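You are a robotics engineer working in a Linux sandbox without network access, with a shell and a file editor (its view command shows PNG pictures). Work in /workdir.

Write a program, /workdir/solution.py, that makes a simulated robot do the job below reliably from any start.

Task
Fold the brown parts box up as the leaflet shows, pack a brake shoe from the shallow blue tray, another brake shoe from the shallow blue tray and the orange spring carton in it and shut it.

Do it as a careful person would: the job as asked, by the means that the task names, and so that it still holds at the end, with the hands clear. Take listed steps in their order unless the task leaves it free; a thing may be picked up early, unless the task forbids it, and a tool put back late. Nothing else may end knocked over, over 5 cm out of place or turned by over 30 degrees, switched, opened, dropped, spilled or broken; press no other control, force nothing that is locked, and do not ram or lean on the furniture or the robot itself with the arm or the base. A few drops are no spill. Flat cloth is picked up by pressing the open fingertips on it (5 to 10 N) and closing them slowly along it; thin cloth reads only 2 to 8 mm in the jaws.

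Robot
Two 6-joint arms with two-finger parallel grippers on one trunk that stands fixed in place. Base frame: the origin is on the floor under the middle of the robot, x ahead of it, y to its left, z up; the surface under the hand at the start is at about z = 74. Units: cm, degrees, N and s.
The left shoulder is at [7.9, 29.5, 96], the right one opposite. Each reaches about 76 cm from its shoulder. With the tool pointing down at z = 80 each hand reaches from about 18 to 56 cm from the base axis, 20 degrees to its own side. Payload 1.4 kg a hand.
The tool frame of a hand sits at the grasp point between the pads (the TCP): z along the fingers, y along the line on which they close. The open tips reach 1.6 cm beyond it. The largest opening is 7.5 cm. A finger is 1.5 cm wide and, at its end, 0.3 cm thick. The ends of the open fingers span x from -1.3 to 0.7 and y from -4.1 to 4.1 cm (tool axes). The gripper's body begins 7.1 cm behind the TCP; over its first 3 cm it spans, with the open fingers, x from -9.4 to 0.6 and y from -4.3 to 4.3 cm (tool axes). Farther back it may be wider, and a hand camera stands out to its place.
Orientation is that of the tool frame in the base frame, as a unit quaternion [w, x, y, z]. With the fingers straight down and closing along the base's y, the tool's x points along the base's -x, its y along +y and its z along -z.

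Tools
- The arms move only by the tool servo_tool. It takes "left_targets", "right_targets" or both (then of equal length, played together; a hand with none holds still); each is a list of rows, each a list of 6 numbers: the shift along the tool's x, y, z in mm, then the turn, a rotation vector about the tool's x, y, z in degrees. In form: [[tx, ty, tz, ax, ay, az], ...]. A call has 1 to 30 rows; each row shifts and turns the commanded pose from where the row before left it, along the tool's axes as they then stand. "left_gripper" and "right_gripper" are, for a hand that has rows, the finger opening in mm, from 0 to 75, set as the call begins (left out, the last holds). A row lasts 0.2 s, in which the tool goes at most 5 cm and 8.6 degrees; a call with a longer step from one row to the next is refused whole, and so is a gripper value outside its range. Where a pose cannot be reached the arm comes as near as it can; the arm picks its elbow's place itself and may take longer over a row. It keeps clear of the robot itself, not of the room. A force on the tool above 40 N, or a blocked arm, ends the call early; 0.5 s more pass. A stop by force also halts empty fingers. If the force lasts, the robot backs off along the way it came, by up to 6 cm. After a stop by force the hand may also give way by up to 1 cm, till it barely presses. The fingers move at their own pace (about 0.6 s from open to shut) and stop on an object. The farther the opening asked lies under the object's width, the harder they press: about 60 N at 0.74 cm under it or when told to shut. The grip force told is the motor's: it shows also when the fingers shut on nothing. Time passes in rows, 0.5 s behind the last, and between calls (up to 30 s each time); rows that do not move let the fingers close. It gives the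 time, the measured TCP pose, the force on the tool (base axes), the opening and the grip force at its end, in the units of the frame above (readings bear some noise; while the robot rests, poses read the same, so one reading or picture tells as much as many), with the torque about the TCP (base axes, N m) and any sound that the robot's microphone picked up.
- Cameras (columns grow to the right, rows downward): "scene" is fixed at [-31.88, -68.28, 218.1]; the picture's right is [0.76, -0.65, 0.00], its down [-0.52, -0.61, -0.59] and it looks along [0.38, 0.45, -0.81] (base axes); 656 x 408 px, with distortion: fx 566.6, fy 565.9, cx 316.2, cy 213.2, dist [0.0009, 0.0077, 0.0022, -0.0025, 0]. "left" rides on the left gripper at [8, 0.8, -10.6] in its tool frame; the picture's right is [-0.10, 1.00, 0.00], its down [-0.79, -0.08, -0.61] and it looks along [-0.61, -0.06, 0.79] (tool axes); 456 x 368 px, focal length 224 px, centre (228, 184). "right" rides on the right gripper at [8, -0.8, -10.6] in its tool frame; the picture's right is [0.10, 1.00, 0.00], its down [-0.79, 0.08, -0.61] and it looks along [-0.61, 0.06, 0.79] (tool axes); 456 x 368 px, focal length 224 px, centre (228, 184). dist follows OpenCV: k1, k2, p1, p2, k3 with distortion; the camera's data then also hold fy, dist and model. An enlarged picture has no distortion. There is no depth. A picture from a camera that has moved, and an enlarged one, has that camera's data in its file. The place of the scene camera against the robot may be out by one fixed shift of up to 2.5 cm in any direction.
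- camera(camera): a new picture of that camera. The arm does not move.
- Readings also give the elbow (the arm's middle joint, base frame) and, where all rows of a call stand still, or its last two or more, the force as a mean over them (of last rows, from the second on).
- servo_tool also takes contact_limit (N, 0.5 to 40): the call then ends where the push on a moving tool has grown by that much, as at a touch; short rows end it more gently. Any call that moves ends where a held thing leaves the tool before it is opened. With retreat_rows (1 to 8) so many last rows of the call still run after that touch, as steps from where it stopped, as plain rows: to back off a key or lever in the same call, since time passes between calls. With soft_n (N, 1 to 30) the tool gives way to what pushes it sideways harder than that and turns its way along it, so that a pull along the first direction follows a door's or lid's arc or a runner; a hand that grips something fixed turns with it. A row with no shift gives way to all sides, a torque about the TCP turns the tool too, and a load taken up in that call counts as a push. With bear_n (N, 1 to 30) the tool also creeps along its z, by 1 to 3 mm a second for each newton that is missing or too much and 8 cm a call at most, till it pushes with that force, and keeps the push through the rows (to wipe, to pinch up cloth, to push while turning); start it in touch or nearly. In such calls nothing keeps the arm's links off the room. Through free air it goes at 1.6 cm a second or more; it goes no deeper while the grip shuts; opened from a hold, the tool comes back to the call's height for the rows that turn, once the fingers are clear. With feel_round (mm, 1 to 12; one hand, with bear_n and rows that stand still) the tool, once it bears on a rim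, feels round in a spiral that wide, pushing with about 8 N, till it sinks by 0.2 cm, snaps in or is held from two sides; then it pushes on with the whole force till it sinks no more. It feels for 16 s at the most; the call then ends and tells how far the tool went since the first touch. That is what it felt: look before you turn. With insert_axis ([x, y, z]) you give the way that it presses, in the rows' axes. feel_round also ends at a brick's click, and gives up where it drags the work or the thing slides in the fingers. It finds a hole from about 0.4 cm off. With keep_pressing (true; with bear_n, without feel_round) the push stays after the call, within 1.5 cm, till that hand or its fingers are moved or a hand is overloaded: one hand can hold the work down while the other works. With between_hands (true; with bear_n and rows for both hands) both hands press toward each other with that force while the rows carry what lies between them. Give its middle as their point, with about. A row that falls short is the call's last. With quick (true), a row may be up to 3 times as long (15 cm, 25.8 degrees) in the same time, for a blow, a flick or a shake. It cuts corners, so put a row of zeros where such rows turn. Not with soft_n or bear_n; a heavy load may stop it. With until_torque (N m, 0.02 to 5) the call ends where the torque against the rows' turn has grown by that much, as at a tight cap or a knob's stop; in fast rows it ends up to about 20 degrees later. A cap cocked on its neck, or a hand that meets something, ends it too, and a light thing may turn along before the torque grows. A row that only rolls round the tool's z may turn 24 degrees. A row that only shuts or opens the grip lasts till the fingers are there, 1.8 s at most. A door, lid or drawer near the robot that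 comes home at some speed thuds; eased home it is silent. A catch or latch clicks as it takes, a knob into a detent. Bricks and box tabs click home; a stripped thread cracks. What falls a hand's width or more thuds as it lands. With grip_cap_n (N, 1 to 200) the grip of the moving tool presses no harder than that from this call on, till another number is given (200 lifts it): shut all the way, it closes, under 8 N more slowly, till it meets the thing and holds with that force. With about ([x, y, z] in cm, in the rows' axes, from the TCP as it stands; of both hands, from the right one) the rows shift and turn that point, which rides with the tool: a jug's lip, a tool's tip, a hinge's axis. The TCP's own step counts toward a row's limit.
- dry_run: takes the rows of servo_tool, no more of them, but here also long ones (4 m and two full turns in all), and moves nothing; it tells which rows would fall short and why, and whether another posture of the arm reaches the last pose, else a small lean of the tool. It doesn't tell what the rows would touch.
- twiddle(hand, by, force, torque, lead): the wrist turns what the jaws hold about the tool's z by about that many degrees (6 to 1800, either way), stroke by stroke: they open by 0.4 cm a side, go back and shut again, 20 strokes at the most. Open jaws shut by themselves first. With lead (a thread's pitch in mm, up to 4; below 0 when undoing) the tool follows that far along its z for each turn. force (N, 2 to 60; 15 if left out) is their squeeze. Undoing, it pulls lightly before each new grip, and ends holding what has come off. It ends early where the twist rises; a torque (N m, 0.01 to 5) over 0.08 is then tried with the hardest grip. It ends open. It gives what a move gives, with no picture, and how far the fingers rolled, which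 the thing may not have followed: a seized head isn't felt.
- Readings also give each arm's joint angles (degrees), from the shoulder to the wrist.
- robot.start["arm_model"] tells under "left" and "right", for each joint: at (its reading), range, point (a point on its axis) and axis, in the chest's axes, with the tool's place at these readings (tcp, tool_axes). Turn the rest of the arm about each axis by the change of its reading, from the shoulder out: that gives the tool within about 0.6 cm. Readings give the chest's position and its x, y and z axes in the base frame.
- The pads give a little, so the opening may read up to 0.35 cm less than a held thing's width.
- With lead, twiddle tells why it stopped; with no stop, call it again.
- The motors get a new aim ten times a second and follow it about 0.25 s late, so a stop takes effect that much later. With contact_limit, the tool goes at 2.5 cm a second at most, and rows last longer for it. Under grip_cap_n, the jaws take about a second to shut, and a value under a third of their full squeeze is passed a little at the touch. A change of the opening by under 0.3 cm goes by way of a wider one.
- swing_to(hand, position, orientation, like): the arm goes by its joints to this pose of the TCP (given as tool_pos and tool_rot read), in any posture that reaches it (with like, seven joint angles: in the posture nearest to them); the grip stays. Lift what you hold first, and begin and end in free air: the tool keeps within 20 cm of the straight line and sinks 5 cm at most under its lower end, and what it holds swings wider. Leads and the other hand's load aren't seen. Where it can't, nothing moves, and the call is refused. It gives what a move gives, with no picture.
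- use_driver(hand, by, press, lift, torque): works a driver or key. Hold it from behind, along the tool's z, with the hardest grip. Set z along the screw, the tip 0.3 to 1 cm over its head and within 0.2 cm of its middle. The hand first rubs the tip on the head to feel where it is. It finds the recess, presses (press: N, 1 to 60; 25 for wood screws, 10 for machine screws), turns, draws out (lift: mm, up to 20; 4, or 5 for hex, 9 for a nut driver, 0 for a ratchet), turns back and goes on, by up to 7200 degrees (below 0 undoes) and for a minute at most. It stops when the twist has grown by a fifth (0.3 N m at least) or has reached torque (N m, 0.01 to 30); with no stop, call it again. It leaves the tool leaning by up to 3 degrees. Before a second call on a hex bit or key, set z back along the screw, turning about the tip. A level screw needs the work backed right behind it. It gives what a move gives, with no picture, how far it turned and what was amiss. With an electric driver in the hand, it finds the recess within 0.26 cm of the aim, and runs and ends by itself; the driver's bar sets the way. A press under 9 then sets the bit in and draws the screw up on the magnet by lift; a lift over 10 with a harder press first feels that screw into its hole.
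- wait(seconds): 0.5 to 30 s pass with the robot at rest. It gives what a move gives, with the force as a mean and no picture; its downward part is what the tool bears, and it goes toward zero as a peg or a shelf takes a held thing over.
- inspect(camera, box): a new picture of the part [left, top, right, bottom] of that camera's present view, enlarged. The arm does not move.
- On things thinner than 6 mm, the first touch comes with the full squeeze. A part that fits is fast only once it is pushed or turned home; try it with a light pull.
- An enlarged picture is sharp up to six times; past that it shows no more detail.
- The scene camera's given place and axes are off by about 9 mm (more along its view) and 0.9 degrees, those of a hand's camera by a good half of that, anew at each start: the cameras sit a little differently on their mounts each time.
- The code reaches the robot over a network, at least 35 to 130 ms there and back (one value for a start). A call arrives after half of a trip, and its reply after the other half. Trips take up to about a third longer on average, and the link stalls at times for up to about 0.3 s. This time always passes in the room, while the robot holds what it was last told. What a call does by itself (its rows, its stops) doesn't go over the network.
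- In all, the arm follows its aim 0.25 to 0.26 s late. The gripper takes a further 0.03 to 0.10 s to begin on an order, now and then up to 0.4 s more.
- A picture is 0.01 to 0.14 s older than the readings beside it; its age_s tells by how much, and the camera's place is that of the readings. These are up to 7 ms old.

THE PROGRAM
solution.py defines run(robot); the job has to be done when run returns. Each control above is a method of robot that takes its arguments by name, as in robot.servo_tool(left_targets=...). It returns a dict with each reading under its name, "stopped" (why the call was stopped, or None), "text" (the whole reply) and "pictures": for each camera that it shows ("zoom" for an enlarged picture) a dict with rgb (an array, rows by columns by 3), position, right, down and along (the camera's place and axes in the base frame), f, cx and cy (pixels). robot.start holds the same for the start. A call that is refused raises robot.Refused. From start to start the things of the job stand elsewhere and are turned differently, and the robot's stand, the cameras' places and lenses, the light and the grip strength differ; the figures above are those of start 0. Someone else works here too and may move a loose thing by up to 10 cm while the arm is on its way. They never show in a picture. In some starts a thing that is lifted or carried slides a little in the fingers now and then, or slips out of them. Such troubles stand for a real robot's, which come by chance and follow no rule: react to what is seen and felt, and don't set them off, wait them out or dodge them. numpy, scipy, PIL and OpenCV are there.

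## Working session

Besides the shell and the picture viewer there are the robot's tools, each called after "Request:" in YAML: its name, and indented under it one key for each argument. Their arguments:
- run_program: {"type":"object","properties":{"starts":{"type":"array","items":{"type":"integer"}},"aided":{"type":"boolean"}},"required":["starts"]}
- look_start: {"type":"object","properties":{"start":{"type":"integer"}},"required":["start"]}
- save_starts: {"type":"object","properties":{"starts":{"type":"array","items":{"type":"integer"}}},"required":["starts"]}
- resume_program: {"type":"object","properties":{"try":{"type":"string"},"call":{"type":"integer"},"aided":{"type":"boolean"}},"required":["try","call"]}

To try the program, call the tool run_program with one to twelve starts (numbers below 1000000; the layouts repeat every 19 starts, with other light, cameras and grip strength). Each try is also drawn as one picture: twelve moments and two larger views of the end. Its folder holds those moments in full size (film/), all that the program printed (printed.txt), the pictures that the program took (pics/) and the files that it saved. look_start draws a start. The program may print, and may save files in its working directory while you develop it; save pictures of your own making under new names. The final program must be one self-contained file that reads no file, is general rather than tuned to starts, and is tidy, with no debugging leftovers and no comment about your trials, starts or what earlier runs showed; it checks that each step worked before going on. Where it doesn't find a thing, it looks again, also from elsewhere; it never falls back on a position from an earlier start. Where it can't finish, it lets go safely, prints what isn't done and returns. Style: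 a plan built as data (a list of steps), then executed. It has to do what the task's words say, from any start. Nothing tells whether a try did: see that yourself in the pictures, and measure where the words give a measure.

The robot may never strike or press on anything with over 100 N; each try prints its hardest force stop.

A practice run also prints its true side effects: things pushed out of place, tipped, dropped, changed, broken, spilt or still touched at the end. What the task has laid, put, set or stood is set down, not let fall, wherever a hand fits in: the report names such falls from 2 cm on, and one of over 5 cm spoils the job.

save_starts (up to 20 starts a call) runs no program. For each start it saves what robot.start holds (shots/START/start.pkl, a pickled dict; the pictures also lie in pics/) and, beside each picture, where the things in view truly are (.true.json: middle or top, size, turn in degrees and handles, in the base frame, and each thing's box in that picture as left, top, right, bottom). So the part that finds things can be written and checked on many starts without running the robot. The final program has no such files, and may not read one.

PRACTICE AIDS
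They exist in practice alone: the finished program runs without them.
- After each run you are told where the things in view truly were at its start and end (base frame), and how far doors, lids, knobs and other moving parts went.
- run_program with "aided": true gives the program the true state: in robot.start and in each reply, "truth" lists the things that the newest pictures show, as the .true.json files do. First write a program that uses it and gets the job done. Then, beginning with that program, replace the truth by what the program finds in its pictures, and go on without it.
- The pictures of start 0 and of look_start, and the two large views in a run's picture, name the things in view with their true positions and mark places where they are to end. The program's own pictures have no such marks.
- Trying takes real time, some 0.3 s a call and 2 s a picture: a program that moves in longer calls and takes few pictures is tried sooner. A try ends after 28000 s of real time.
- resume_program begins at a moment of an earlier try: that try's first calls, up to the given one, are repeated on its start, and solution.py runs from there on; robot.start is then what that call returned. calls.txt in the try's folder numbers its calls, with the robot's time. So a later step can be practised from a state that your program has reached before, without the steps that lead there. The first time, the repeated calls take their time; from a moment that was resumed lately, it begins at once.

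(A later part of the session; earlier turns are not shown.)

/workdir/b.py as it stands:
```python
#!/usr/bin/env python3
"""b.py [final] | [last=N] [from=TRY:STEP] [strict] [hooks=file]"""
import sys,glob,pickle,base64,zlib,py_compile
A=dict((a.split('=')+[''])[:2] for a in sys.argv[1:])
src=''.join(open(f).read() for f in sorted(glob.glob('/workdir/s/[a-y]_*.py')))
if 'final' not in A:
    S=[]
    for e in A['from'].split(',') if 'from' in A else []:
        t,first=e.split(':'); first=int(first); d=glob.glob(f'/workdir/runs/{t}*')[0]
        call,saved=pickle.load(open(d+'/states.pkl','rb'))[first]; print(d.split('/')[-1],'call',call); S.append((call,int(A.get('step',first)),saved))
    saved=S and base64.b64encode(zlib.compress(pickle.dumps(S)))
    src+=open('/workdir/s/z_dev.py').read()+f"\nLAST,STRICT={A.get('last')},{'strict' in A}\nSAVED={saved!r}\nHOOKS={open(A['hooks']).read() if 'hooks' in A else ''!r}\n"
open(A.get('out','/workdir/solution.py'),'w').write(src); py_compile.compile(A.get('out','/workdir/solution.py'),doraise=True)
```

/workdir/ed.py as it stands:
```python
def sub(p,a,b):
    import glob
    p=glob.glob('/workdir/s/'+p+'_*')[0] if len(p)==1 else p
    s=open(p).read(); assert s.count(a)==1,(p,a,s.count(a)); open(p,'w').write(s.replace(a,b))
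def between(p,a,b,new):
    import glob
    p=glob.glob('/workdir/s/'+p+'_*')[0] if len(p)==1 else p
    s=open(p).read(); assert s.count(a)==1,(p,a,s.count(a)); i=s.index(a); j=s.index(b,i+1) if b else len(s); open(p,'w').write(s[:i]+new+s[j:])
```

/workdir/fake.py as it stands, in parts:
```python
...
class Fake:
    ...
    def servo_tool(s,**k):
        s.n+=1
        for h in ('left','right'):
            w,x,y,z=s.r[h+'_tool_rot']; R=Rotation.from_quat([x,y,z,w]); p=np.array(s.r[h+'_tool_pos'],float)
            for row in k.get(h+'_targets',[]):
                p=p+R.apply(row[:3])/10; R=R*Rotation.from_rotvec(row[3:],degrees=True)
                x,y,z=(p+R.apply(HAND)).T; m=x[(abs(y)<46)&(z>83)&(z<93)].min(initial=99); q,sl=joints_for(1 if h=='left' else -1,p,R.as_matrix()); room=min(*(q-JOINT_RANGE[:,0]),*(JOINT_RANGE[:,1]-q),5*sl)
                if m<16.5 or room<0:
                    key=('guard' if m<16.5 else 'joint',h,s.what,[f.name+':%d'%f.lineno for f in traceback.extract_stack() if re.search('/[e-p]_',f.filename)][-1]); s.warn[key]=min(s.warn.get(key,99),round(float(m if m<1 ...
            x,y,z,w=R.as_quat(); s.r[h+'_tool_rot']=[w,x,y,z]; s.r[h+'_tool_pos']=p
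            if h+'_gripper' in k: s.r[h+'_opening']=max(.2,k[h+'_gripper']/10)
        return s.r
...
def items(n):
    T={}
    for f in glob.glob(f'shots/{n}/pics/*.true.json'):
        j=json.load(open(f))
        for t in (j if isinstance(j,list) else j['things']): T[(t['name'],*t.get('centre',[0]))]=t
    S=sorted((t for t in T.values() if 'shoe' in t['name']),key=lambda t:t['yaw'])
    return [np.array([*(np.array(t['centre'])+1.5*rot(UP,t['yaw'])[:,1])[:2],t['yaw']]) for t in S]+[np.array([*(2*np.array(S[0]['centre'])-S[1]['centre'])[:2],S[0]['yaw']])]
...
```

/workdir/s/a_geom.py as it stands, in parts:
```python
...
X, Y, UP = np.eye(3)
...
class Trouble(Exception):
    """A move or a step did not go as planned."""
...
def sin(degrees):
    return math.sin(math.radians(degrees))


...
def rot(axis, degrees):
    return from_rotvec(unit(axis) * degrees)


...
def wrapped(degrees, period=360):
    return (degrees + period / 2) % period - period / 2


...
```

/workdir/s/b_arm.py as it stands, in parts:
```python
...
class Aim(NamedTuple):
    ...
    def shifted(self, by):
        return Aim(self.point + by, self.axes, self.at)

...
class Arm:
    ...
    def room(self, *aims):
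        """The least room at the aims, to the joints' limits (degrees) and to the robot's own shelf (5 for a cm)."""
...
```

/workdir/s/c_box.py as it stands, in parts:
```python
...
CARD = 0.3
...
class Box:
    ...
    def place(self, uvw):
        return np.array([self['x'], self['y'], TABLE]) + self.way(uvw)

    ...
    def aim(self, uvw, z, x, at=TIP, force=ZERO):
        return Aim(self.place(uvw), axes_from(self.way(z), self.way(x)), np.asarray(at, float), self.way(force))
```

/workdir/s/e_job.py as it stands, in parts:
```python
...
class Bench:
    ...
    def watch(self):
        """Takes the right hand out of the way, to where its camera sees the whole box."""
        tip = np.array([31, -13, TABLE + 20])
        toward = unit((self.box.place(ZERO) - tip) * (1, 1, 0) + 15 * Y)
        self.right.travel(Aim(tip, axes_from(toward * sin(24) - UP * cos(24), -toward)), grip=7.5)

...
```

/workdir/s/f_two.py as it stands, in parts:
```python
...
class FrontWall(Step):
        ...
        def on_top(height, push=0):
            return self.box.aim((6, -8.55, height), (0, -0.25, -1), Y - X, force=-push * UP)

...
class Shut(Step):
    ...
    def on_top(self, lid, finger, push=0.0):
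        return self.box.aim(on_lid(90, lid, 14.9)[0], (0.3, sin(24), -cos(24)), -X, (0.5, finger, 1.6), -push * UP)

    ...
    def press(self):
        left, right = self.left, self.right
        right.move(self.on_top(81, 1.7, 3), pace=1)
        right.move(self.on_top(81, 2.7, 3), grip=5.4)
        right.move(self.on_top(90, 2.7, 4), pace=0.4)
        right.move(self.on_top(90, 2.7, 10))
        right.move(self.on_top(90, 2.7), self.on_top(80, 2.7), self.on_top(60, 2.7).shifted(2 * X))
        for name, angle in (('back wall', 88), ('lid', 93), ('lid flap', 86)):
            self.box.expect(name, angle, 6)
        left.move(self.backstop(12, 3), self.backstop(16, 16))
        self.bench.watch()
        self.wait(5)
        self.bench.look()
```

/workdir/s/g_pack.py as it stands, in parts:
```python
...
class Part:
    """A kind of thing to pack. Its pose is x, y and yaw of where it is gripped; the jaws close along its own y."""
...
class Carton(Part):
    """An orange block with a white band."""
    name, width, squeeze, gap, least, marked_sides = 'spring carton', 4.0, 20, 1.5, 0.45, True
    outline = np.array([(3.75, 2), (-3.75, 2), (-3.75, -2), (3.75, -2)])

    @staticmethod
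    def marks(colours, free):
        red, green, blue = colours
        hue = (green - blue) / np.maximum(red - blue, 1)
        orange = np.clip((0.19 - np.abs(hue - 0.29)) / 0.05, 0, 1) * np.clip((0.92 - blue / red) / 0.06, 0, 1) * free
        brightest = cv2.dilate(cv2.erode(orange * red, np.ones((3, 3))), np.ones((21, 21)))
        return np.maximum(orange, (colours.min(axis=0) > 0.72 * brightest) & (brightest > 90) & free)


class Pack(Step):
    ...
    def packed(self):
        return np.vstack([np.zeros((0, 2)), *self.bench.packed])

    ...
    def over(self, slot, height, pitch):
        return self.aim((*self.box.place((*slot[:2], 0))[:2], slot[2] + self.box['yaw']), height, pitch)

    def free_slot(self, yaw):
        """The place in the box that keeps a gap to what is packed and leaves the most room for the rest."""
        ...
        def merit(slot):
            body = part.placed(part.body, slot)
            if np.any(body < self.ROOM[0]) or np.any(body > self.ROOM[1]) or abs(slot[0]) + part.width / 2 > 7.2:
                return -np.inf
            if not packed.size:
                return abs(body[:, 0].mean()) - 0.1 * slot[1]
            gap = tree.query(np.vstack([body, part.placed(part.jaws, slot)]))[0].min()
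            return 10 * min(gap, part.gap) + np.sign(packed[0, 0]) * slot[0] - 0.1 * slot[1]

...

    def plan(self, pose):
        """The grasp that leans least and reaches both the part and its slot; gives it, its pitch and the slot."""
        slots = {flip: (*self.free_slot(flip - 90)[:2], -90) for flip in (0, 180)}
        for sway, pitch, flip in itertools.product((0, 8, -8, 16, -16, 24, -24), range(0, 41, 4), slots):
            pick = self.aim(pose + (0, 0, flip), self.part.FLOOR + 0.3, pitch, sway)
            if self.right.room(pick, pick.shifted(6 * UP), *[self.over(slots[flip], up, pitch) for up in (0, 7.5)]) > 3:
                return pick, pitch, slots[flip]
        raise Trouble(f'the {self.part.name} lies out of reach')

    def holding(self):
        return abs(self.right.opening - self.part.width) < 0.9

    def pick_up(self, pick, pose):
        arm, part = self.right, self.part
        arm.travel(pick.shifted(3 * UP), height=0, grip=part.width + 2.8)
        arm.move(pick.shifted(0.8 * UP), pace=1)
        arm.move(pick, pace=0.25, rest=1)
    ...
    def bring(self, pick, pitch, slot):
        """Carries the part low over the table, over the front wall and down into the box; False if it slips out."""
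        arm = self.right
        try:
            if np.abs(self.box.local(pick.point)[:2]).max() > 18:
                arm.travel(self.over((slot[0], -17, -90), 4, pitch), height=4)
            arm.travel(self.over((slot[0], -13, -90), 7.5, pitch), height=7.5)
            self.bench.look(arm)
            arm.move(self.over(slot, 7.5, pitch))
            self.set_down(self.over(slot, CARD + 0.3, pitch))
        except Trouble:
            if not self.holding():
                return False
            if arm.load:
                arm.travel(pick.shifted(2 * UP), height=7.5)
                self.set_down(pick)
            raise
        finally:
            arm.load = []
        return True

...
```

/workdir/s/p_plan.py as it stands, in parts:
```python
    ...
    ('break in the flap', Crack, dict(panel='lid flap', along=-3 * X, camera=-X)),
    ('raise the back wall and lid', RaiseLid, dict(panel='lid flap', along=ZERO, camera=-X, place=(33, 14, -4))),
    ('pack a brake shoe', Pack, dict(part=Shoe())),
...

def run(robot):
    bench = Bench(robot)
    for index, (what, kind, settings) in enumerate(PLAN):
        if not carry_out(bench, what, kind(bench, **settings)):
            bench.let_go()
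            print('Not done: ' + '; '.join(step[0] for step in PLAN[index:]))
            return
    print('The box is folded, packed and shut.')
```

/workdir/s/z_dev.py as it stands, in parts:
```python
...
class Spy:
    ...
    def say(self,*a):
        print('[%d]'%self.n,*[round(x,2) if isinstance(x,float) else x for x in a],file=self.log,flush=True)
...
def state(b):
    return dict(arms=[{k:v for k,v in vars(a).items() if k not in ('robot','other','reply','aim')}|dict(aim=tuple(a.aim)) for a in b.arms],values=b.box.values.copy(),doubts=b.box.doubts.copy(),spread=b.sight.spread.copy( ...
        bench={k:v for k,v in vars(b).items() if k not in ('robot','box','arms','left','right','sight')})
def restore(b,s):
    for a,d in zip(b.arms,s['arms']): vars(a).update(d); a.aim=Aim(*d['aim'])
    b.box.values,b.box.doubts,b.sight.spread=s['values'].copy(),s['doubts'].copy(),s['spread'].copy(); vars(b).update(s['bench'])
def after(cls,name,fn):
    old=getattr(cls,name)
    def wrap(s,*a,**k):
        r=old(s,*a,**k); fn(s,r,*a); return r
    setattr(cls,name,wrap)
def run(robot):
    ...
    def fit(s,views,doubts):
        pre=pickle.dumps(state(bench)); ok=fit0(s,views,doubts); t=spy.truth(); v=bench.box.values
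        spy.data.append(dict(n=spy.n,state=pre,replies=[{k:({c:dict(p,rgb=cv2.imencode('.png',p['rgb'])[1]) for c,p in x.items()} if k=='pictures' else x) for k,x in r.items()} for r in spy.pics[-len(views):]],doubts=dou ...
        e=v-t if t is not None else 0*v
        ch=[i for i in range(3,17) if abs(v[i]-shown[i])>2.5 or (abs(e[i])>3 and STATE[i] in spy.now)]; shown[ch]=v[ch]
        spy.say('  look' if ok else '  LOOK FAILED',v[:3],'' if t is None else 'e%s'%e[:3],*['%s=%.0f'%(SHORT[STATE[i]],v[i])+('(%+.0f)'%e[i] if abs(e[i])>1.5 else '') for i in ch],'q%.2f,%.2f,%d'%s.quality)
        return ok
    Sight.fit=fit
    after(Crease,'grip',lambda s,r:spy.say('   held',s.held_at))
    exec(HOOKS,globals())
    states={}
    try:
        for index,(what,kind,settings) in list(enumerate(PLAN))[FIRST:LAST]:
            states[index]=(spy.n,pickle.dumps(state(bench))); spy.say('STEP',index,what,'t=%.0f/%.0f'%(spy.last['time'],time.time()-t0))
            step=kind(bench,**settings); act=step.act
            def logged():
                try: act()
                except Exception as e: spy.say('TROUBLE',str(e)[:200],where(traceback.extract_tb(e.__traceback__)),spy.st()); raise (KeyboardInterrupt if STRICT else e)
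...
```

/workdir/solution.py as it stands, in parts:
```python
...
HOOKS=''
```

```bash
cd /workdir; python3 - <<'E'
from ed import *
between('g',"    def plan(self, pose):","    def holding",'''    def plan(self, pose):
        """The grasp that brings the part to its slot most nearly level; gives it, the hand's pitch there and the slot."""
        choices = []
        for flip in (0, 180):
            slot = (*self.free_slot(flip - 90)[:2], -90)
            least = next((pitch for pitch in self.PITCHES if self.right.room(*[self.over(slot, up, pitch) for up in (0, 7.5)]) > 5), 44)
            choices += [(abs(sway) + max(least - pitch, 0) + pitch / 5, flip, pitch, sway, max(least, pitch), slot)
                        for sway in range(-24, 25, 4) for pitch in self.PITCHES]
        for _, flip, pitch, sway, last_pitch, slot in sorted(choices):
            pick = self.aim(pose + (0, 0, flip), self.part.FLOOR + 0.3, pitch, sway)
            if self.right.room(pick, pick.shifted(6 * UP)) > 3:
                self.droop = 4 * sin(last_pitch - pitch)
                return pick, last_pitch, slot
        raise Trouble(f'the {self.part.name} lies out of reach')

''')
sub('g',"    ROOM = ","    PITCHES = range(0, 41, 4)\n    ROOM = ")
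sub('g',"self.over(slot, CARD + 0.3, pitch)","self.over(slot, CARD + 0.3 + self.droop, pitch)")
sub('g',"4.0, 20, 1.5, 0.45","4.0, 20, 1.0, 0.45")
sub('e',"-toward)), grip=7.5)","-toward)), height=14, grip=7.5)")
sub('fake.py',"m<16.5 or","m<15.95 or")
# dev: log parts
sub('z',"    exec(HOOKS,globals())","""    lk0=Part.likeness; loc0=Part.locate; SC=[]
    def lk(s,*a): r=lk0(s,*a); SC.append(r.max()); return r
    def loc(s,view,middle,radius,taken):
        p=loc0(s,view,middle,radius,taken); tr=[np.array([*(np.array(t['centre'])+('shoe' in s.name)*1.5*rot(UP,t['yaw'])[:,1])[:2],t['yaw']]) for t in spy.all if s.name in t['name']]
        spy.data.append(dict(n=spy.n,state=pickle.dumps(state(bench)),replies=packed(1),part=type(s).__name__,args=(middle,radius,taken),truth=tr))
        spy.say('  part %.2f'%max(SC[-13:]),p,'e%s'%wrapped(min((p-t for t in tr),key=lambda e:np.hypot(*e[:2])),180) if tr and p is not None else ''); return p
    Part.likeness=lk; Part.locate=loc
    after(Pack,'pick_up',lambda s,r,*a:spy.say('   opening',s.right.opening))
    after(Pack,'bring',lambda s,r,pick,pitch,slot:spy.say('   brought' if r else '   LOST',pitch,s.box.place((*slot[:2],0))[:2]))
    exec(HOOKS,globals())""")
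sub('z',"replies=[{k:({c:dict(p,rgb=cv2.imencode('.png',p['rgb'])[1]) for c,p in x.items()} if k=='pictures' else x) for k,x in r.items()} for r in spy.pics[-len(views):]],","replies=packed(len(views)),")
sub('z',"def run(robot):","def packed(n): return [{k:({c:dict(p,rgb=cv2.imencode('.png',p['rgb'])[1]) for c,p in x.items()} if k=='pictures' else x) for k,x in r.items()} for r in spy.pics[-n:]]\ndef run(robot):")
sub('z',"values=b.box.values.copy(),","values=b.box.values.copy(),loose=b.box.loose.copy(),")
sub('z',"vars(b).update(s['bench'])","vars(b).update(s['bench']); b.box.loose=s.get('loose',b.box.loose)")
E
python3 fake.py "[0,5,6,8,11,15,18]" | sed 's/\.\]/]/g; s/\. / /g; s/  */ /g' | cut -c1-330; ./b.py
```

```text
0 405 10 8 [ 34 -13] p4 x[-0 -9] u-4.2 v-1.0 y-25; [ 44 -13] p12 x[ 1 -9] u0.4 v-1.0 y-26; [ 23 -13] p4 x[-0 -9] u-4.8 v-2.0 y-25; {('guard', 'right', 'shut the lid', 'press:298'): 15.9}
5 406 11 8 [ 40 -16] p16 x[-4 -8] u4.2 v-1.5 y-29; [ 31 -13] p8 x[-3 -8] u-0.4 v-1.5 y-25; [ 50 -21] p12 x[-4 -8] u4.8 v-2.5 y-33; {('guard', 'right', 'shut the lid', 'press:298'): 15.9}
6 406 11 8 [ 33 -23] p4 x[-1 -9] u-4.2 v-1.0 y-35; [ 43 -23] p12 x[ 0 -9] u0.4 v-1.0 y-36; [ 22 -23] p4 x[-1 -9] u-4.8 v-2.0 y-24; {('guard', 'right', 'shut the lid', 'press:298'): 15.9}
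8 405 10 8 [ 51 -21] p4 x[ 1 -9] u-4.2 v-1.0 y-33; [ 60 -19] p12 x[ 2 -9] u0.4 v-1.0 y-32;SWAY-8 [ 40 -23] p4 x[ 1 -9] u-4.8 v-2.0 y-34; {('guard', 'right', 'shut the lid', 'press:298'): 15.9}
11 399 10 9 [ 48 -12] p12 x[-2 -8] u-4.2 v-1.0 y-25; [ 58 -13] p24 x[-1 -8] u0.4 v-1.0 y-30; [38 -9] p8 x[-2 -9] u-4.8 v-2.0 y-22; 
15 404 10 8 [ 30 -16] p4 x[-9 -0] u-4.2 v-1.0 y-21; [ 32 -26] p12 x[-9 -1] u0.4 v-1.0 y-31; [29 -5] p4 x[-9 -0] u-4.8 v-2.0 y-10; {('guard', 'right', 'shut the lid', 'press:298'): 15.9}
18 402 10 9 [53 -8] p4 x[0 9] u-4.2 v-1.0 y-16; [44 -8] p12 x[-1 9] u0.4 v-1.0 y-16; [65 -7] p40 x[ 1 -7] u-4.8 v-2.0 y-25;SWAY-16 {('guard', 'right', 'shut the lid', 'press:298'): 15.9}
```

```bash
cd /workdir; python3 - <<'E'
from ed import *
sub('g',"return 10 * min(gap","return 50 * min(gap")
sub('g',"range(0, 41, 4)","range(0, 33, 4)")
sub('g',"> 5), 44)","> 5), 36)")
sub('g',"range(-24, 25, 4)","range(-28, 29, 4)")
sub('f',"self.on_top(60, 2.7).shifted(2 * X))","self.on_top(60, 2.7).shifted(4 * X))")
E
python3 fake.py "[0,5,11,15,18]" | sed 's/\.\]/]/g; s/\. / /g; s/  */ /g' | cut -c1-330; sed -n 298p s/f_two.py; ./b.py
```

```text
0 405 10 8 [ 34 -13] p4 x[-0 -9] u-4.2 v-1.0 y-25; [ 44 -13] p12 x[ 1 -9] u0.6 v-1.0 y-26; [ 23 -13] p24 x[-0 -8] u4.4 v3.0 y-29; {('guard', 'right', 'shut the lid', 'press:298'): 15.9}
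5 406 11 8 [ 40 -16] p16 x[-4 -8] u4.2 v-1.5 y-29; [ 31 -13] p8 x[-3 -8] u-0.6 v-1.5 y-25; [ 50 -21] p12 x[-4 -8] u-4.4 v2.5 y-33; {('guard', 'right', 'shut the lid', 'press:298'): 15.9}
11 399 10 9 [ 48 -12] p12 x[-2 -8] u-4.2 v-1.0 y-25; [ 58 -13] p24 x[-1 -8] u0.6 v-1.0 y-30; [38 -9] p32 x[-2 -7] u4.4 v3.0 y-26; 
15 404 10 8 [ 30 -16] p4 x[-9 -0] u-4.2 v-1.0 y-21; [ 32 -26] p12 x[-9 -1] u0.6 v-1.0 y-31; [29 -5] p24 x[-9 -0] u4.4 v3.0 y-10; {('guard', 'right', 'shut the lid', 'press:298'): 15.9}
18 402 10 9 [53 -8] p4 x[0 9] u-4.2 v-1.0 y-16; [44 -8] p12 x[-1 9] u0.6 v-1.0 y-16; [65 -7] p28 x[ 1 -8] u4.4 v3.0 y-24;SWAY-19 {('guard', 'right', 'shut the lid', 'press:298'): 15.9}
        right.move(self.on_top(90, 2.7, 10))
```

```bash
cd /workdir; python3 - <<'E'
from ed import *
sub('g',"* slot[0] - 0.1 * slot[1]","* slot[0] - 0.25 * slot[1]")
sub('p',"place=(33, 14, -4)","place=(33.8, 14, -3)")
E
python3 fake.py "[0,5,15]" | sed 's/\.\]/]/g; s/\. / /g; s/  */ /g' | cut -c1-330; ./b.py
```

```text
0 406 10 8 [ 34 -13] p8 x[-0 -9] u-4.2 v-1.0 y-25; [ 44 -13] p8 x[-1 9] u-1.0 v-1.5 y-22; [ 23 -13] p0 x[-0 -9] u-5.2 v-2.5 y-14; 
5 406 11 8 [ 40 -16] p16 x[-4 -8] u4.2 v-1.5 y-29; [ 31 -13] p8 x[-3 -8] u-0.6 v-1.5 y-25; [ 50 -21] p4 x[-4 -8] u-5.0 v-2.5 y-32; 
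15 404 10 8 [ 31 -16] p8 x[-9 -0] u-4.2 v-1.0 y-21; [ 32 -26] p12 x[-9 -1] u0.6 v-1.0 y-31; [29 -5] p16 x[-9 -0] u5.0 v-2.5 y-10; 
```

Request:
run_program:
  starts: [19,23,30,34,37,26]
  aided: true

```text
start 19: the program ran to its end; ended at 594 s after 308 calls; force stops 1, the hardest at 40 N; side effects: none; picture: runs/087_start19/film.png
truly, at the start (base frame, cm): brown parts box middle [37.0, 21.0, 74.1], turned 15.0 degrees; brake shoe middle [42.2, -13.1, 75.4], turned -86.0 degrees; brown parts box inside top [37.0, 21.2, 74.3], turned 15.0 degrees; brake shoe middle [32.7, -13.1, 75.4], turned -93.0 degrees; orange spring carton middle [23.2, -13.2, 75.4], turned -93.0 degrees; shallow blue tray middle [32.7, -13.1, 74.5], turned -89.0 degrees; brown parts box left side middle [25.2, 18.0, 74.1], turned to 0.0 degrees (shut 90.0, open 0.0); brown parts box back wall middle [34.1, 32.4, 74.1], turned to -0.0 degrees (shut 90.0, open 0.0); brown parts box front wall middle [40.0, 9.7, 74.1], turned to -0.0 degrees (shut 90.0, open 0.0); brown parts box left back ear middle [22.3, 29.3, 74.1], turned to 0.0 degrees (shut 90.0, open 0.0); brown parts box left front ear middle [28.2, 6.6, 74.1], turned to -0.0 degrees (shut 90.0, open 0.0); brown parts box wall top middle [40.7, 6.9, 74.1], turned to -0.0 degrees (shut 90.0, open 0.0); brown parts box right side middle [48.9, 24.1, 74.1], turned to 0.0 degrees (shut 90.0, open 0.0); brown parts box inner wall middle [41.4, 4.1, 74.1], turned to -0.0 degrees (shut 90.0, open 0.0); brown parts box right back ear middle [45.9, 35.4, 74.1], turned to 0.0 degrees (shut 90.0, open 0.0); brown parts box right front ear middle [51.8, 12.7, 74.1], turned to -0.0 degrees (shut 90.0, open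 0.0)
truly, at the end (base frame, cm): brown parts box middle [39.3, 22.8, 74.1], turned 21.0 degrees; brake shoe middle [42.2, -13.1, 75.4], turned -86.0 degrees; brown parts box inside top [39.3, 22.9, 74.3], turned 21.0 degrees; brake shoe middle [32.7, -13.1, 75.4], turned -93.0 degrees; orange spring carton middle [23.2, -13.2, 75.4], turned -93.0 degrees; brown parts box left front ear middle [36.0, 11.6, 77.1], turned to 80.9 degrees (shut 90.0, open 0.0); brown parts box left back ear middle [29.4, 28.6, 77.1], turned to 86.3 degrees (shut 90.0, open 0.0); brown parts box right back ear middle [42.7, 33.7, 76.9], turned to 86.0 degrees (shut 90.0, open 0.0); brown parts box left side middle [30.0, 19.2, 76.7], turned to 81.6 degrees (shut 90.0, open 0.0); brown parts box right side middle [48.6, 26.3, 76.7], turned to 85.1 degrees (shut 90.0, open 0.0); brown parts box back wall middle [35.2, 33.7, 74.2], turned to 0.1 degrees (shut 90.0, open 0.0); brown parts box right front ear middle [49.1, 16.8, 76.9], turned to 85.6 degrees (shut 90.0, open 0.0); brown parts box front wall middle [43.5, 11.8, 74.2], turned to 0.3 degrees (shut 90.0, open 0.0); brown parts box wall top middle [44.5, 9.1, 74.2], turned to -0.6 degrees (shut 90.0, open 0.0); brown parts box inner wall middle [45.5, 6.6, 74.9], turned to 18.1 degrees (shut 90.0, open 0.0); brown parts box lid middle [31.2, 44.2, 74.2], turned to -0.1 degrees (shut 90.0, open 0.0)
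truly, parts that move: brown parts box left side turns from 90 (shut) to 0 (open) degrees: 0 at the start, 0 to 150.3 on the way, 81.6 at the end; brown parts box back wall turns from 90 (shut) to 0 (open) degrees: -0 at the start, -0.6 to 0.7 on the way, 0.1 at the end; brown parts box front wall turns from 90 (shut) to 0 (open) degrees: -0 at the start, -2.9 to 1.9 on the way, 0.3 at the end; brown parts box left back ear turns from 90 (shut) to 0 (open) degrees: 0 at the start, -37.7 to 147.2 on the way, 86.3 at the end; brown parts box left front ear turns from 90 (shut) to 0 (open) degrees: -0 at the start, -37.3 to 136.1 on the way, 80.9 at the end; brown parts box wall top turns from 90 (shut) to 0 (open) degrees: -0 at the start, -0.7 to 7.9 on the way, -0.6 at the end; brown parts box right side turns from 90 (shut) to 0 (open) degrees: 0 at the start, 0 to 152.7 on the way, 85.1 at the end; brown parts box inner wall turns from 90 (shut) to 0 (open) degrees: -0 at the start, -0 to 44.9 on the way, 18.1 at the end

start 23: the program ran to its end; ended at 1000 s after 561 calls; force stops 2, the hardest at 40 N; side effects: none; picture: runs/087_start23/film.png
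truly, at the start (base frame, cm): brown parts box middle [35.9, 16.4, 74.1], turned -12.0 degrees; brake shoe middle [27.2, -23.4, 75.4], turned 88.0 degrees; brown parts box inside top [36.0, 16.6, 74.3], turned -12.0 degrees; brake shoe middle [36.7, -24.3, 75.4], turned 81.0 degrees; orange spring carton middle [46.1, -25.1, 75.4], turned 81.0 degrees; brown parts box front wall middle [33.6, 4.9, 74.1], turned to -0.0 degrees (shut 90.0, open 0.0); brown parts box wall top middle [33.0, 2.1, 74.1], turned to -0.0 degrees (shut 90.0, open 0.0); brown parts box inner wall middle [32.4, -0.7, 74.1], turned to -0.0 degrees (shut 90.0, open 0.0); brown parts box left front ear middle [21.6, 7.4, 74.1], turned to -0.0 degrees (shut 90.0, open 0.0); brown parts box left side middle [24.0, 18.9, 74.1], turned to 0.0 degrees (shut 90.0, open 0.0); brown parts box right front ear middle [45.5, 2.4, 74.1], turned to -0.0 degrees (shut 90.0, open 0.0); shallow blue tray middle [36.6, -24.3, 74.5], turned 85.0 degrees; brown parts box right side middle [47.9, 13.9, 74.1], turned to 0.0 degrees (shut 90.0, open 0.0); brown parts box back wall middle [38.3, 27.9, 74.1], turned to -0.0 degrees (shut 90.0, open 0.0); brown parts box left back ear middle [26.4, 30.3, 74.1], turned to 0.0 degrees (shut 90.0, open 0.0); brown parts box right back ear middle [50.2, 25.4, 74.1], turned to 0.0 degrees (shut 90.0, open 0.0)
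truly, at the end (base frame, cm): brown parts box middle [35.0, 12.5, 74.1], turned -3.0 degrees; brake shoe middle [27.2, -23.4, 75.4], turned 88.0 degrees; brown parts box inside top [35.0, 12.7, 74.3], turned -3.0 degrees; brake shoe middle [36.7, -24.3, 75.4], turned 81.0 degrees; brown parts box lid flap middle [36.4, 45.3, 75.8], turned to 51.2 degrees (shut 90.0, open 0.0); brown parts box lid middle [36.0, 35.4, 74.2], turned to -0.0 degrees (shut 90.0, open 0.0); brown parts box left lid wing middle [26.8, 36.1, 76.1], turned to 90.0 degrees (shut 90.0, open 0.0); brown parts box right lid wing middle [45.2, 35.3, 76.1], turned to 90.5 degrees (shut 90.0, open 0.0); brown parts box back wall middle [35.5, 24.2, 74.2], turned to 0.0 degrees (shut 90.0, open 0.0); brown parts box left back ear middle [28.5, 21.8, 76.8], turned to 85.5 degrees (shut 90.0, open 0.0); brown parts box right back ear middle [42.2, 21.2, 76.7], turned to 85.5 degrees (shut 90.0, open 0.0); brown parts box left side middle [25.3, 12.9, 76.7], turned to 88.8 degrees (shut 90.0, open 0.0); brown parts box right side middle [44.6, 12.1, 76.7], turned to 89.6 degrees (shut 90.0, open 0.0); brown parts box wall top middle [34.6, 3.6, 79.3], turned to 81.7 degrees (shut 90.0, open 0.0); shallow blue tray middle [36.6, -24.3, 74.5], turned 85.0 degrees; brown parts box front wall middle [34.5, 3.3, 76.7], turned to 89.5 degrees (shut 90.0, open 0.0)
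truly, parts that move: brown parts box front wall turns from 90 (shut) to 0 (open) degrees: -0 at the start, -1.1 to 90.6 on the way, 89.5 at the end; brown parts box wall top turns from 90 (shut) to 0 (open) degrees: -0 at the start, -0.8 to 82.2 on the way, 81.7 at the end; brown parts box inner wall turns from 90 (shut) to 0 (open) degrees: -0 at the start, -0.1 to 124.9 on the way, 96.9 at the end; brown parts box left front ear turns from 90 (shut) to 0 (open) degrees: -0 at the start, -36.5 to 132.2 on the way, 89.6 at the end; brown parts box left side turns from 90 (shut) to 0 (open) degrees: 0 at the start, 0 to 150.1 on the way, 88.8 at the end; brown parts box right front ear turns from 90 (shut) to 0 (open) degrees: -0 at the start, -48.8 to 147.6 on the way, 89.6 at the end; brown parts box right side turns from 90 (shut) to 0 (open) degrees: 0 at the start, 0 to 153.3 on the way, 89.6 at the end; brown parts box back wall turns from 90 (shut) to 0 (open) degrees: -0 at the start, -1.8 to 1 on the way, 0 at the end

start 30: the program ran to its end; ended at 613 s after 300 calls; force stops 0; side effects: none; picture: runs/087_start30/film.png
truly, at the start (base frame, cm): brown parts box middle [45.2, 24.8, 74.1], turned 31.0 degrees; brake shoe middle [47.0, -11.4, 75.4], turned -106.0 degrees; brown parts box inside top [45.1, 25.0, 74.3], turned 31.0 degrees; brake shoe middle [56.3, -13.4, 75.4], turned -99.0 degrees; orange spring carton middle [37.7, -9.4, 75.4], turned -106.0 degrees; green t-shirt middle [45.5, -48.3, 79.3], its own corners (two of the hem, then the upper outer ends) [[52.1, -47.4, 74.6], [50.9, -44.8, 74.5], [54.2, -48.5, 74.5], [47.7, -37.7, 79.8]], the middle of its top edge [42.3, -44.6, 84.7], 11% lying open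; brown parts box left side middle [34.8, 18.5, 74.1], turned to 0.0 degrees (shut 90.0, open 0.0); brown parts box left back ear middle [28.7, 28.4, 74.1], turned to 0.0 degrees (shut 90.0, open 0.0); brown parts box left front ear middle [40.9, 8.5, 74.1], turned to -0.0 degrees (shut 90.0, open 0.0); brown parts box back wall middle [39.1, 34.9, 74.1], turned to -0.0 degrees (shut 90.0, open 0.0); brown parts box front wall middle [51.3, 14.8, 74.1], turned to -0.0 degrees (shut 90.0, open 0.0); brown parts box wall top middle [52.8, 12.4, 74.1], turned to -0.0 degrees (shut 90.0, open 0.0); large white tub middle [58.5, -49.0, 78.2], turned -90.0 degrees; brown parts box inner wall middle [54.3, 10.0, 74.1], turned to -0.0 degrees (shut 90.0, open 0.0); brown parts box left lid wing middle [23.5, 38.9, 74.1], turned to 0.0 degrees (shut 90.0, open 0.0); brown parts box right side middle [55.6, 31.2, 74.1], turned to 0.0 degrees (shut 90.0, open 0.0)
truly, at the end (base frame, cm): brown parts box middle [40.1, 12.4, 74.2], turned 27.0 degrees; brake shoe middle [47.0, -11.4, 75.4], turned -106.0 degrees; brown parts box inside top [40.0, 12.5, 74.3], turned 27.0 degrees; brake shoe middle [56.3, -13.4, 75.4], turned -99.0 degrees; orange spring carton middle [37.7, -9.4, 75.4], turned -106.0 degrees; brown parts box right back ear middle [41.9, 24.3, 76.8], turned to 70.1 degrees (shut 90.0, open 0.0); brown parts box back wall middle [34.8, 22.8, 74.2], turned to -0.1 degrees (shut 90.0, open 0.0); brown parts box lid middle [29.6, 32.8, 74.1], turned to 0.1 degrees (shut 90.0, open 0.0); brown parts box right lid wing middle [39.5, 38.2, 74.2], turned to 0.9 degrees (shut 90.0, open 0.0); brown parts box left back ear middle [29.9, 17.3, 76.7], turned to 85.9 degrees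 (shut 90.0, open 0.0); brown parts box right side middle [48.7, 16.8, 76.7], turned to 89.1 degrees (shut 90.0, open 0.0); brown parts box left lid wing middle [19.5, 28.0, 74.1], turned to -0.0 degrees (shut 90.0, open 0.0); brown parts box lid flap middle [24.7, 42.4, 74.2], turned to 0.3 degrees (shut 90.0, open 0.0); brown parts box left side middle [31.5, 8.0, 76.7], turned to 89.8 degrees (shut 90.0, open 0.0); brown parts box left front ear middle [38.2, 1.4, 76.7], turned to 87.2 degrees (shut 90.0, open 0.0); brown parts box inner wall middle [44.7, 3.4, 79.7], turned to 81.7 degrees (shut 90.0, open 0.0)
truly, parts that move: brown parts box left side turns from 90 (shut) to 0 (open) degrees: 0 at the start, 0 to 151.3 on the way, 89.8 at the end; brown parts box left back ear turns from 90 (shut) to 0 (open) degrees: 0 at the start, -41.7 to 147.6 on the way, 85.9 at the end; brown parts box left front ear turns from 90 (shut) to 0 (open) degrees: -0 at the start, -41.3 to 130.4 on the way, 87.2 at the end; brown parts box back wall turns from 90 (shut) to 0 (open) degrees: -0 at the start, -2.4 to 0.5 on the way, -0.1 at the end; brown parts box front wall turns from 90 (shut) to 0 (open) degrees: -0 at the start, -1.9 to 90.6 on the way, 52.1 at the end; brown parts box wall top turns from 90 (shut) to 0 (open) degrees: -0 at the start, -0.8 to 56.6 on the way, 25.9 at the end; brown parts box inner wall turns from 90 (shut) to 0 (open) degrees: -0 at the start, -0 to 136.2 on the way, 81.7 at the end; brown parts box left lid wing turns from 90 (shut) to 0 (open) degrees: 0 at the start, 0 to 0 on the way, -0 at the end

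start 34: the program ran to its end; ended at 510 s after 278 calls; force stops 0; side effects: none; picture: runs/087_start34/film.png
truly, at the start (base frame, cm): brown parts box middle [28.7, 26.6, 74.1], turned 19.0 degrees; brake shoe middle [30.4, -14.8, 75.4], turned -178.0 degrees; brown parts box inside top [28.6, 26.8, 74.3], turned 19.0 degrees; brake shoe middle [31.4, -24.2, 75.4], turned -171.0 degrees; orange spring carton middle [29.4, -5.3, 75.4], turned -178.0 degrees; shallow blue tray middle [30.4, -14.8, 74.5], turned -174.0 degrees; brown parts box front wall middle [32.5, 15.6, 74.1], turned to -0.0 degrees (shut 90.0, open 0.0); brown parts box wall top middle [33.4, 12.8, 74.1], turned to -0.0 degrees (shut 90.0, open 0.0); brown parts box left front ear middle [21.0, 11.5, 74.1], turned to -0.0 degrees (shut 90.0, open 0.0); brown parts box inner wall middle [34.4, 10.2, 74.1], turned to 0.0 degrees (shut 90.0, open 0.0); brown parts box left side middle [17.1, 22.6, 74.1], turned to 0.0 degrees (shut 90.0, open 0.0); brown parts box right front ear middle [44.0, 19.5, 74.1], turned to -0.0 degrees (shut 90.0, open 0.0); brown parts box right side middle [40.2, 30.6, 74.1], turned to 0.0 degrees (shut 90.0, open 0.0); brown parts box back wall middle [24.8, 37.7, 74.1], turned to -0.0 degrees (shut 90.0, open 0.0); brown parts box right back ear middle [36.4, 41.7, 74.1], turned to 0.0 degrees (shut 90.0, open 0.0); box leaflet middle [65.4, 17.6, 87.3], turned -79.0 degrees
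truly, at the end (base frame, cm): brown parts box middle [34.3, 18.8, 74.2], turned 1.0 degrees; brake shoe middle [31.0, -16.2, 75.4], turned -179.0 degrees; brown parts box inside top [34.3, 18.9, 74.3], turned 1.0 degrees; brake shoe middle [31.7, -25.7, 75.4], turned -172.0 degrees; orange spring carton middle [30.2, -6.8, 75.4], turned -179.0 degrees; brown parts box left front ear middle [23.7, 6.8, 76.4], turned to -1.5 degrees (shut 90.0, open 0.0); brown parts box inner wall middle [34.7, 1.4, 74.9], turned to 18.0 degrees (shut 90.0, open 0.0); brown parts box wall top middle [34.6, 4.2, 74.2], turned to -1.5 degrees (shut 90.0, open 0.0); brown parts box left back ear middle [23.3, 30.2, 76.4], turned to 0.1 degrees (shut 90.0, open 0.0); brown parts box front wall middle [34.6, 7.0, 74.2], turned to -0.1 degrees (shut 90.0, open 0.0); brown parts box left side middle [23.6, 18.5, 76.5], turned to 64.3 degrees (shut 90.0, open 0.0); shallow blue tray middle [31.0, -16.3, 74.5], turned -176.0 degrees; brown parts box left lid wing middle [22.7, 41.8, 74.2], turned to 0.1 degrees (shut 90.0, open 0.0); brown parts box back wall middle [34.1, 30.5, 74.2], turned to 0.0 degrees (shut 90.0, open 0.0); brown parts box lid middle [33.9, 41.7, 74.1], turned to 0.0 degrees (shut 90.0, open 0.0); brown parts box right front ear middle [45.6, 7.5, 76.6], turned to -24.2 degrees (shut 90.0, open 0.0)
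truly, parts that move: brown parts box front wall turns from 90 (shut) to 0 (open) degrees: -0 at the start, -1.2 to 1 on the way, -0.1 at the end; brown parts box wall top turns from 90 (shut) to 0 (open) degrees: -0 at the start, -3 to 8.1 on the way, -1.5 at the end; brown parts box left front ear turns from 90 (shut) to 0 (open) degrees: -0 at the start, -1.5 to 0.3 on the way, -1.5 at the end; brown parts box inner wall turns from 90 (shut) to 0 (open) degrees: 0 at the start, -0.1 to 52.7 on the way, 18 at the end; brown parts box left side turns from 90 (shut) to 0 (open) degrees: 0 at the start, 0 to 119.9 on the way, 64.3 at the end; brown parts box right front ear turns from 90 (shut) to 0 (open) degrees: -0 at the start, -47.7 to 0.1 on the way, -24.2 at the end; brown parts box right side turns from 90 (shut) to 0 (open) degrees: 0 at the start, 0 to 153 on the way, 86.1 at the end; brown parts box back wall turns from 90 (shut) to 0 (open) degrees: -0 at the start, -1.3 to 0.3 on the way, 0 at the end

start 37: the program ran to its end; ended at 457 s after 245 calls; force stops 0; side effects: none; picture: runs/087_start37/film.png
truly, at the start (base frame, cm): brown parts box middle [40.8, 26.2, 74.1], turned 1.0 degrees; brake shoe middle [54.9, -7.6, 75.4], turned 88.0 degrees; brown parts box inside top [40.8, 26.4, 74.3], turned 1.0 degrees; brake shoe middle [45.4, -7.9, 75.4], turned 95.0 degrees; orange spring carton middle [64.3, -7.3, 75.4], turned 88.0 degrees; green t-shirt middle [40.5, -43.3, 79.3], its own corners (two of the hem, then the upper outer ends) [[47.1, -42.4, 74.6], [45.9, -39.8, 74.5], [49.2, -43.5, 74.5], [42.7, -32.7, 79.8]], the middle of its top edge [37.3, -39.6, 84.7], 11% lying open; brown parts box left side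 middle [28.6, 25.9, 74.1], turned to 0.0 degrees (shut 90.0, open 0.0); brown parts box left front ear middle [28.9, 14.2, 74.1], turned to -0.0 degrees (shut 90.0, open 0.0); brown parts box front wall middle [41.1, 14.5, 74.1], turned to -0.0 degrees (shut 90.0, open 0.0); brown parts box left back ear middle [28.3, 37.6, 74.1], turned to 0.0 degrees (shut 90.0, open 0.0); brown parts box wall top middle [41.2, 11.6, 74.1], turned to -0.0 degrees (shut 90.0, open 0.0); brown parts box back wall middle [40.5, 38.0, 74.1], turned to -0.0 degrees (shut 90.0, open 0.0); large white tub middle [53.5, -44.0, 78.2], turned -90.0 degrees; brown parts box inner wall middle [41.3, 8.8, 74.1], turned to -0.0 degrees (shut 90.0, open 0.0); brown parts box right side middle [53.0, 26.5, 74.1], turned to 0.0 degrees (shut 90.0, open 0.0); brown parts box right front ear middle [53.3, 14.8, 74.1], turned to -0.0 degrees (shut 90.0, open 0.0)
truly, at the end (base frame, cm): brown parts box middle [34.5, 17.9, 74.2], turned -1.0 degrees; brake shoe middle [54.9, -7.6, 75.4], turned 88.0 degrees; brown parts box inside top [34.5, 18.1, 74.3], turned -1.0 degrees; brake shoe middle [45.4, -7.9, 75.4], turned 95.0 degrees; orange spring carton middle [64.3, -7.3, 75.4], turned 88.0 degrees; brown parts box left front ear middle [23.6, 6.5, 76.7], turned to -21.5 degrees (shut 90.0, open 0.0); brown parts box inner wall middle [34.3, 0.6, 74.9], turned to 18.0 degrees (shut 90.0, open 0.0); brown parts box wall top middle [34.3, 3.3, 74.2], turned to -0.8 degrees (shut 90.0, open 0.0); brown parts box left back ear middle [23.9, 29.5, 76.7], turned to -21.7 degrees (shut 90.0, open 0.0); brown parts box front wall middle [34.4, 6.2, 74.2], turned to 0.0 degrees (shut 90.0, open 0.0);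 brown parts box left side middle [24.8, 18.0, 76.7], turned to 88.0 degrees (shut 90.0, open 0.0); brown parts box left lid wing middle [23.7, 41.3, 74.2], turned to 0.1 degrees (shut 90.0, open 0.0); brown parts box back wall middle [34.7, 29.6, 74.1], turned to 0.0 degrees (shut 90.0, open 0.0); brown parts box lid middle [34.9, 40.8, 74.1], turned to -0.0 degrees (shut 90.0, open 0.0); brown parts box right front ear middle [45.4, 6.3, 76.6], turned to -25.5 degrees (shut 90.0, open 0.0); brown parts box right back ear middle [41.6, 26.8, 76.8], turned to 86.7 degrees (shut 90.0, open 0.0)
truly, parts that move: brown parts box left side turns from 90 (shut) to 0 (open) degrees: 0 at the start, 0 to 150.2 on the way, 88 at the end; brown parts box left front ear turns from 90 (shut) to 0 (open) degrees: -0 at the start, -42.7 to -0 on the way, -21.5 at the end; brown parts box front wall turns from 90 (shut) to 0 (open) degrees: -0 at the start, -1.1 to 0.5 on the way, 0 at the end; brown parts box left back ear turns from 90 (shut) to 0 (open) degrees: 0 at the start, -42.7 to 0 on the way, -21.7 at the end; brown parts box wall top turns from 90 (shut) to 0 (open) degrees: -0 at the start, -3 to 8.1 on the way, -0.8 at the end; brown parts box back wall turns from 90 (shut) to 0 (open) degrees: -0 at the start, -0.6 to 0.6 on the way, 0 at the end; brown parts box inner wall turns from 90 (shut) to 0 (open) degrees: -0 at the start, -0 to 53.3 on the way, 18 at the end; brown parts box right side turns from 90 (shut) to 0 (open) degrees: 0 at the start, 0 to 153.7 on the way, 87.1 at the end

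start 26: the program ran to its end; ended at 1208 s after 616 calls; force stops 0; side effects: none; picture: runs/087_start26/film.png
truly, at the start (base frame, cm): brown parts box middle [30.8, 20.2, 74.1], turned 7.0 degrees; brake shoe middle [37.7, -17.6, 75.4], turned -86.0 degrees; brown parts box inside top [30.8, 20.4, 74.3], turned 7.0 degrees; brake shoe middle [47.1, -16.2, 75.4], turned -79.0 degrees; orange spring carton middle [28.4, -18.9, 75.4], turned -86.0 degrees; green t-shirt middle [30.5, -53.3, 79.3], its own corners (two of the hem, then the upper outer ends) [[37.1, -52.4, 74.6], [35.9, -49.8, 74.5], [39.2, -53.5, 74.5], [32.7, -42.7, 79.8]], the middle of its top edge [27.3, -49.6, 84.7], 11% lying open; brown parts box left front ear middle [20.3, 7.0, 74.1], turned to -0.0 degrees (shut 90.0, open 0.0); brown parts box front wall middle [32.4, 8.6, 74.1], turned to -0.0 degrees (shut 90.0, open 0.0); brown parts box wall top middle [32.8, 5.7, 74.1], turned to -0.0 degrees (shut 90.0, open 0.0); brown parts box inner wall middle [33.1, 2.9, 74.1], turned to -0.0 degrees (shut 90.0, open 0.0); brown parts box left side middle [18.7, 18.6, 74.1], turned to 0.0 degrees (shut 90.0, open 0.0); large white tub middle [43.5, -54.0, 78.2], turned -90.0 degrees; brown parts box right front ear middle [44.5, 10.2, 74.1], turned to -0.0 degrees (shut 90.0, open 0.0); brown parts box right side middle [43.0, 21.8, 74.1], turned to 0.0 degrees (shut 90.0, open 0.0); brown parts box left back ear middle [17.2, 30.2, 74.1], turned to 0.0 degrees (shut 90.0, open 0.0); brown parts box back wall middle [29.3, 31.9, 74.1], turned to -0.0 degrees (shut 90.0, open 0.0)
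truly, at the end (base frame, cm): brown parts box middle [34.4, 14.6, 74.1], turned -3.0 degrees; brown parts box inside top [34.4, 14.7, 74.3], turned -3.0 degrees; brown parts box back wall middle [34.9, 23.8, 76.7], turned to 87.6 degrees (shut 90.0, open 0.0); brown parts box lid middle [34.5, 15.3, 78.9], turned to 94.5 degrees (shut 90.0, open 0.0); shallow blue tray middle [37.8, -17.6, 74.5], turned -82.0 degrees; brown parts box left lid wing middle [25.2, 15.5, 76.9], turned to 89.6 degrees (shut 90.0, open 0.0); brown parts box right side middle [44.1, 14.1, 76.7], turned to 89.6 degrees (shut 90.0, open 0.0); brown parts box left side middle [24.8, 15.0, 76.7], turned to 89.6 degrees (shut 90.0, open 0.0); brown parts box wall top middle [34.0, 5.7, 79.3], turned to 83.6 degrees (shut 90.0, open 0.0); brown parts box front wall middle [34.0, 5.4, 76.7], turned to 89.5 degrees (shut 90.0, open 0.0); brown parts box inner wall middle [34.0, 6.1, 76.8], turned to 95.9 degrees (shut 90.0, open 0.0); brown parts box left front ear middle [27.2, 6.1, 76.7], turned to 89.6 degrees (shut 90.0, open 0.0); brown parts box right front ear middle [40.7, 5.4, 76.7], turned to 89.6 degrees (shut 90.0, open 0.0); box leaflet middle [62.7, 23.5, 87.3], turned -85.0 degrees; green t-shirt middle [30.5, -53.3, 79.3], its own corners (two of the hem, then the upper outer ends) [[37.1, -52.4, 74.6], [35.9, -49.8, 74.5], [39.2, -53.5, 74.5], [32.7, -42.7, 79.8]], the middle of its top edge [27.3, -49.6, 84.7], 11% lying open
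truly, parts that move: brown parts box left front ear turns from 90 (shut) to 0 (open) degrees: -0 at the start, -35.6 to 129.7 on the way, 89.6 at the end; brown parts box front wall turns from 90 (shut) to 0 (open) degrees: -0 at the start, -1.8 to 90.6 on the way, 89.5 at the end; brown parts box wall top turns from 90 (shut) to 0 (open) degrees: -0 at the start, -0.8 to 86.1 on the way, 83.6 at the end; brown parts box inner wall turns from 90 (shut) to 0 (open) degrees: -0 at the start, -0.1 to 126.4 on the way, 95.9 at the end; brown parts box left side turns from 90 (shut) to 0 (open) degrees: 0 at the start, 0 to 149.9 on the way, 89.6 at the end; brown parts box right front ear turns from 90 (shut) to 0 (open) degrees: -0 at the start, -47.4 to 147.6 on the way, 89.6 at the end; brown parts box right side turns from 90 (shut) to 0 (open) degrees: 0 at the start, 0 to 152.9 on the way, 89.6 at the end; brown parts box left back ear turns from 90 (shut) to 0 (open) degrees: 0 at the start, -36.1 to 147 on the way, 89.6 at the end
```

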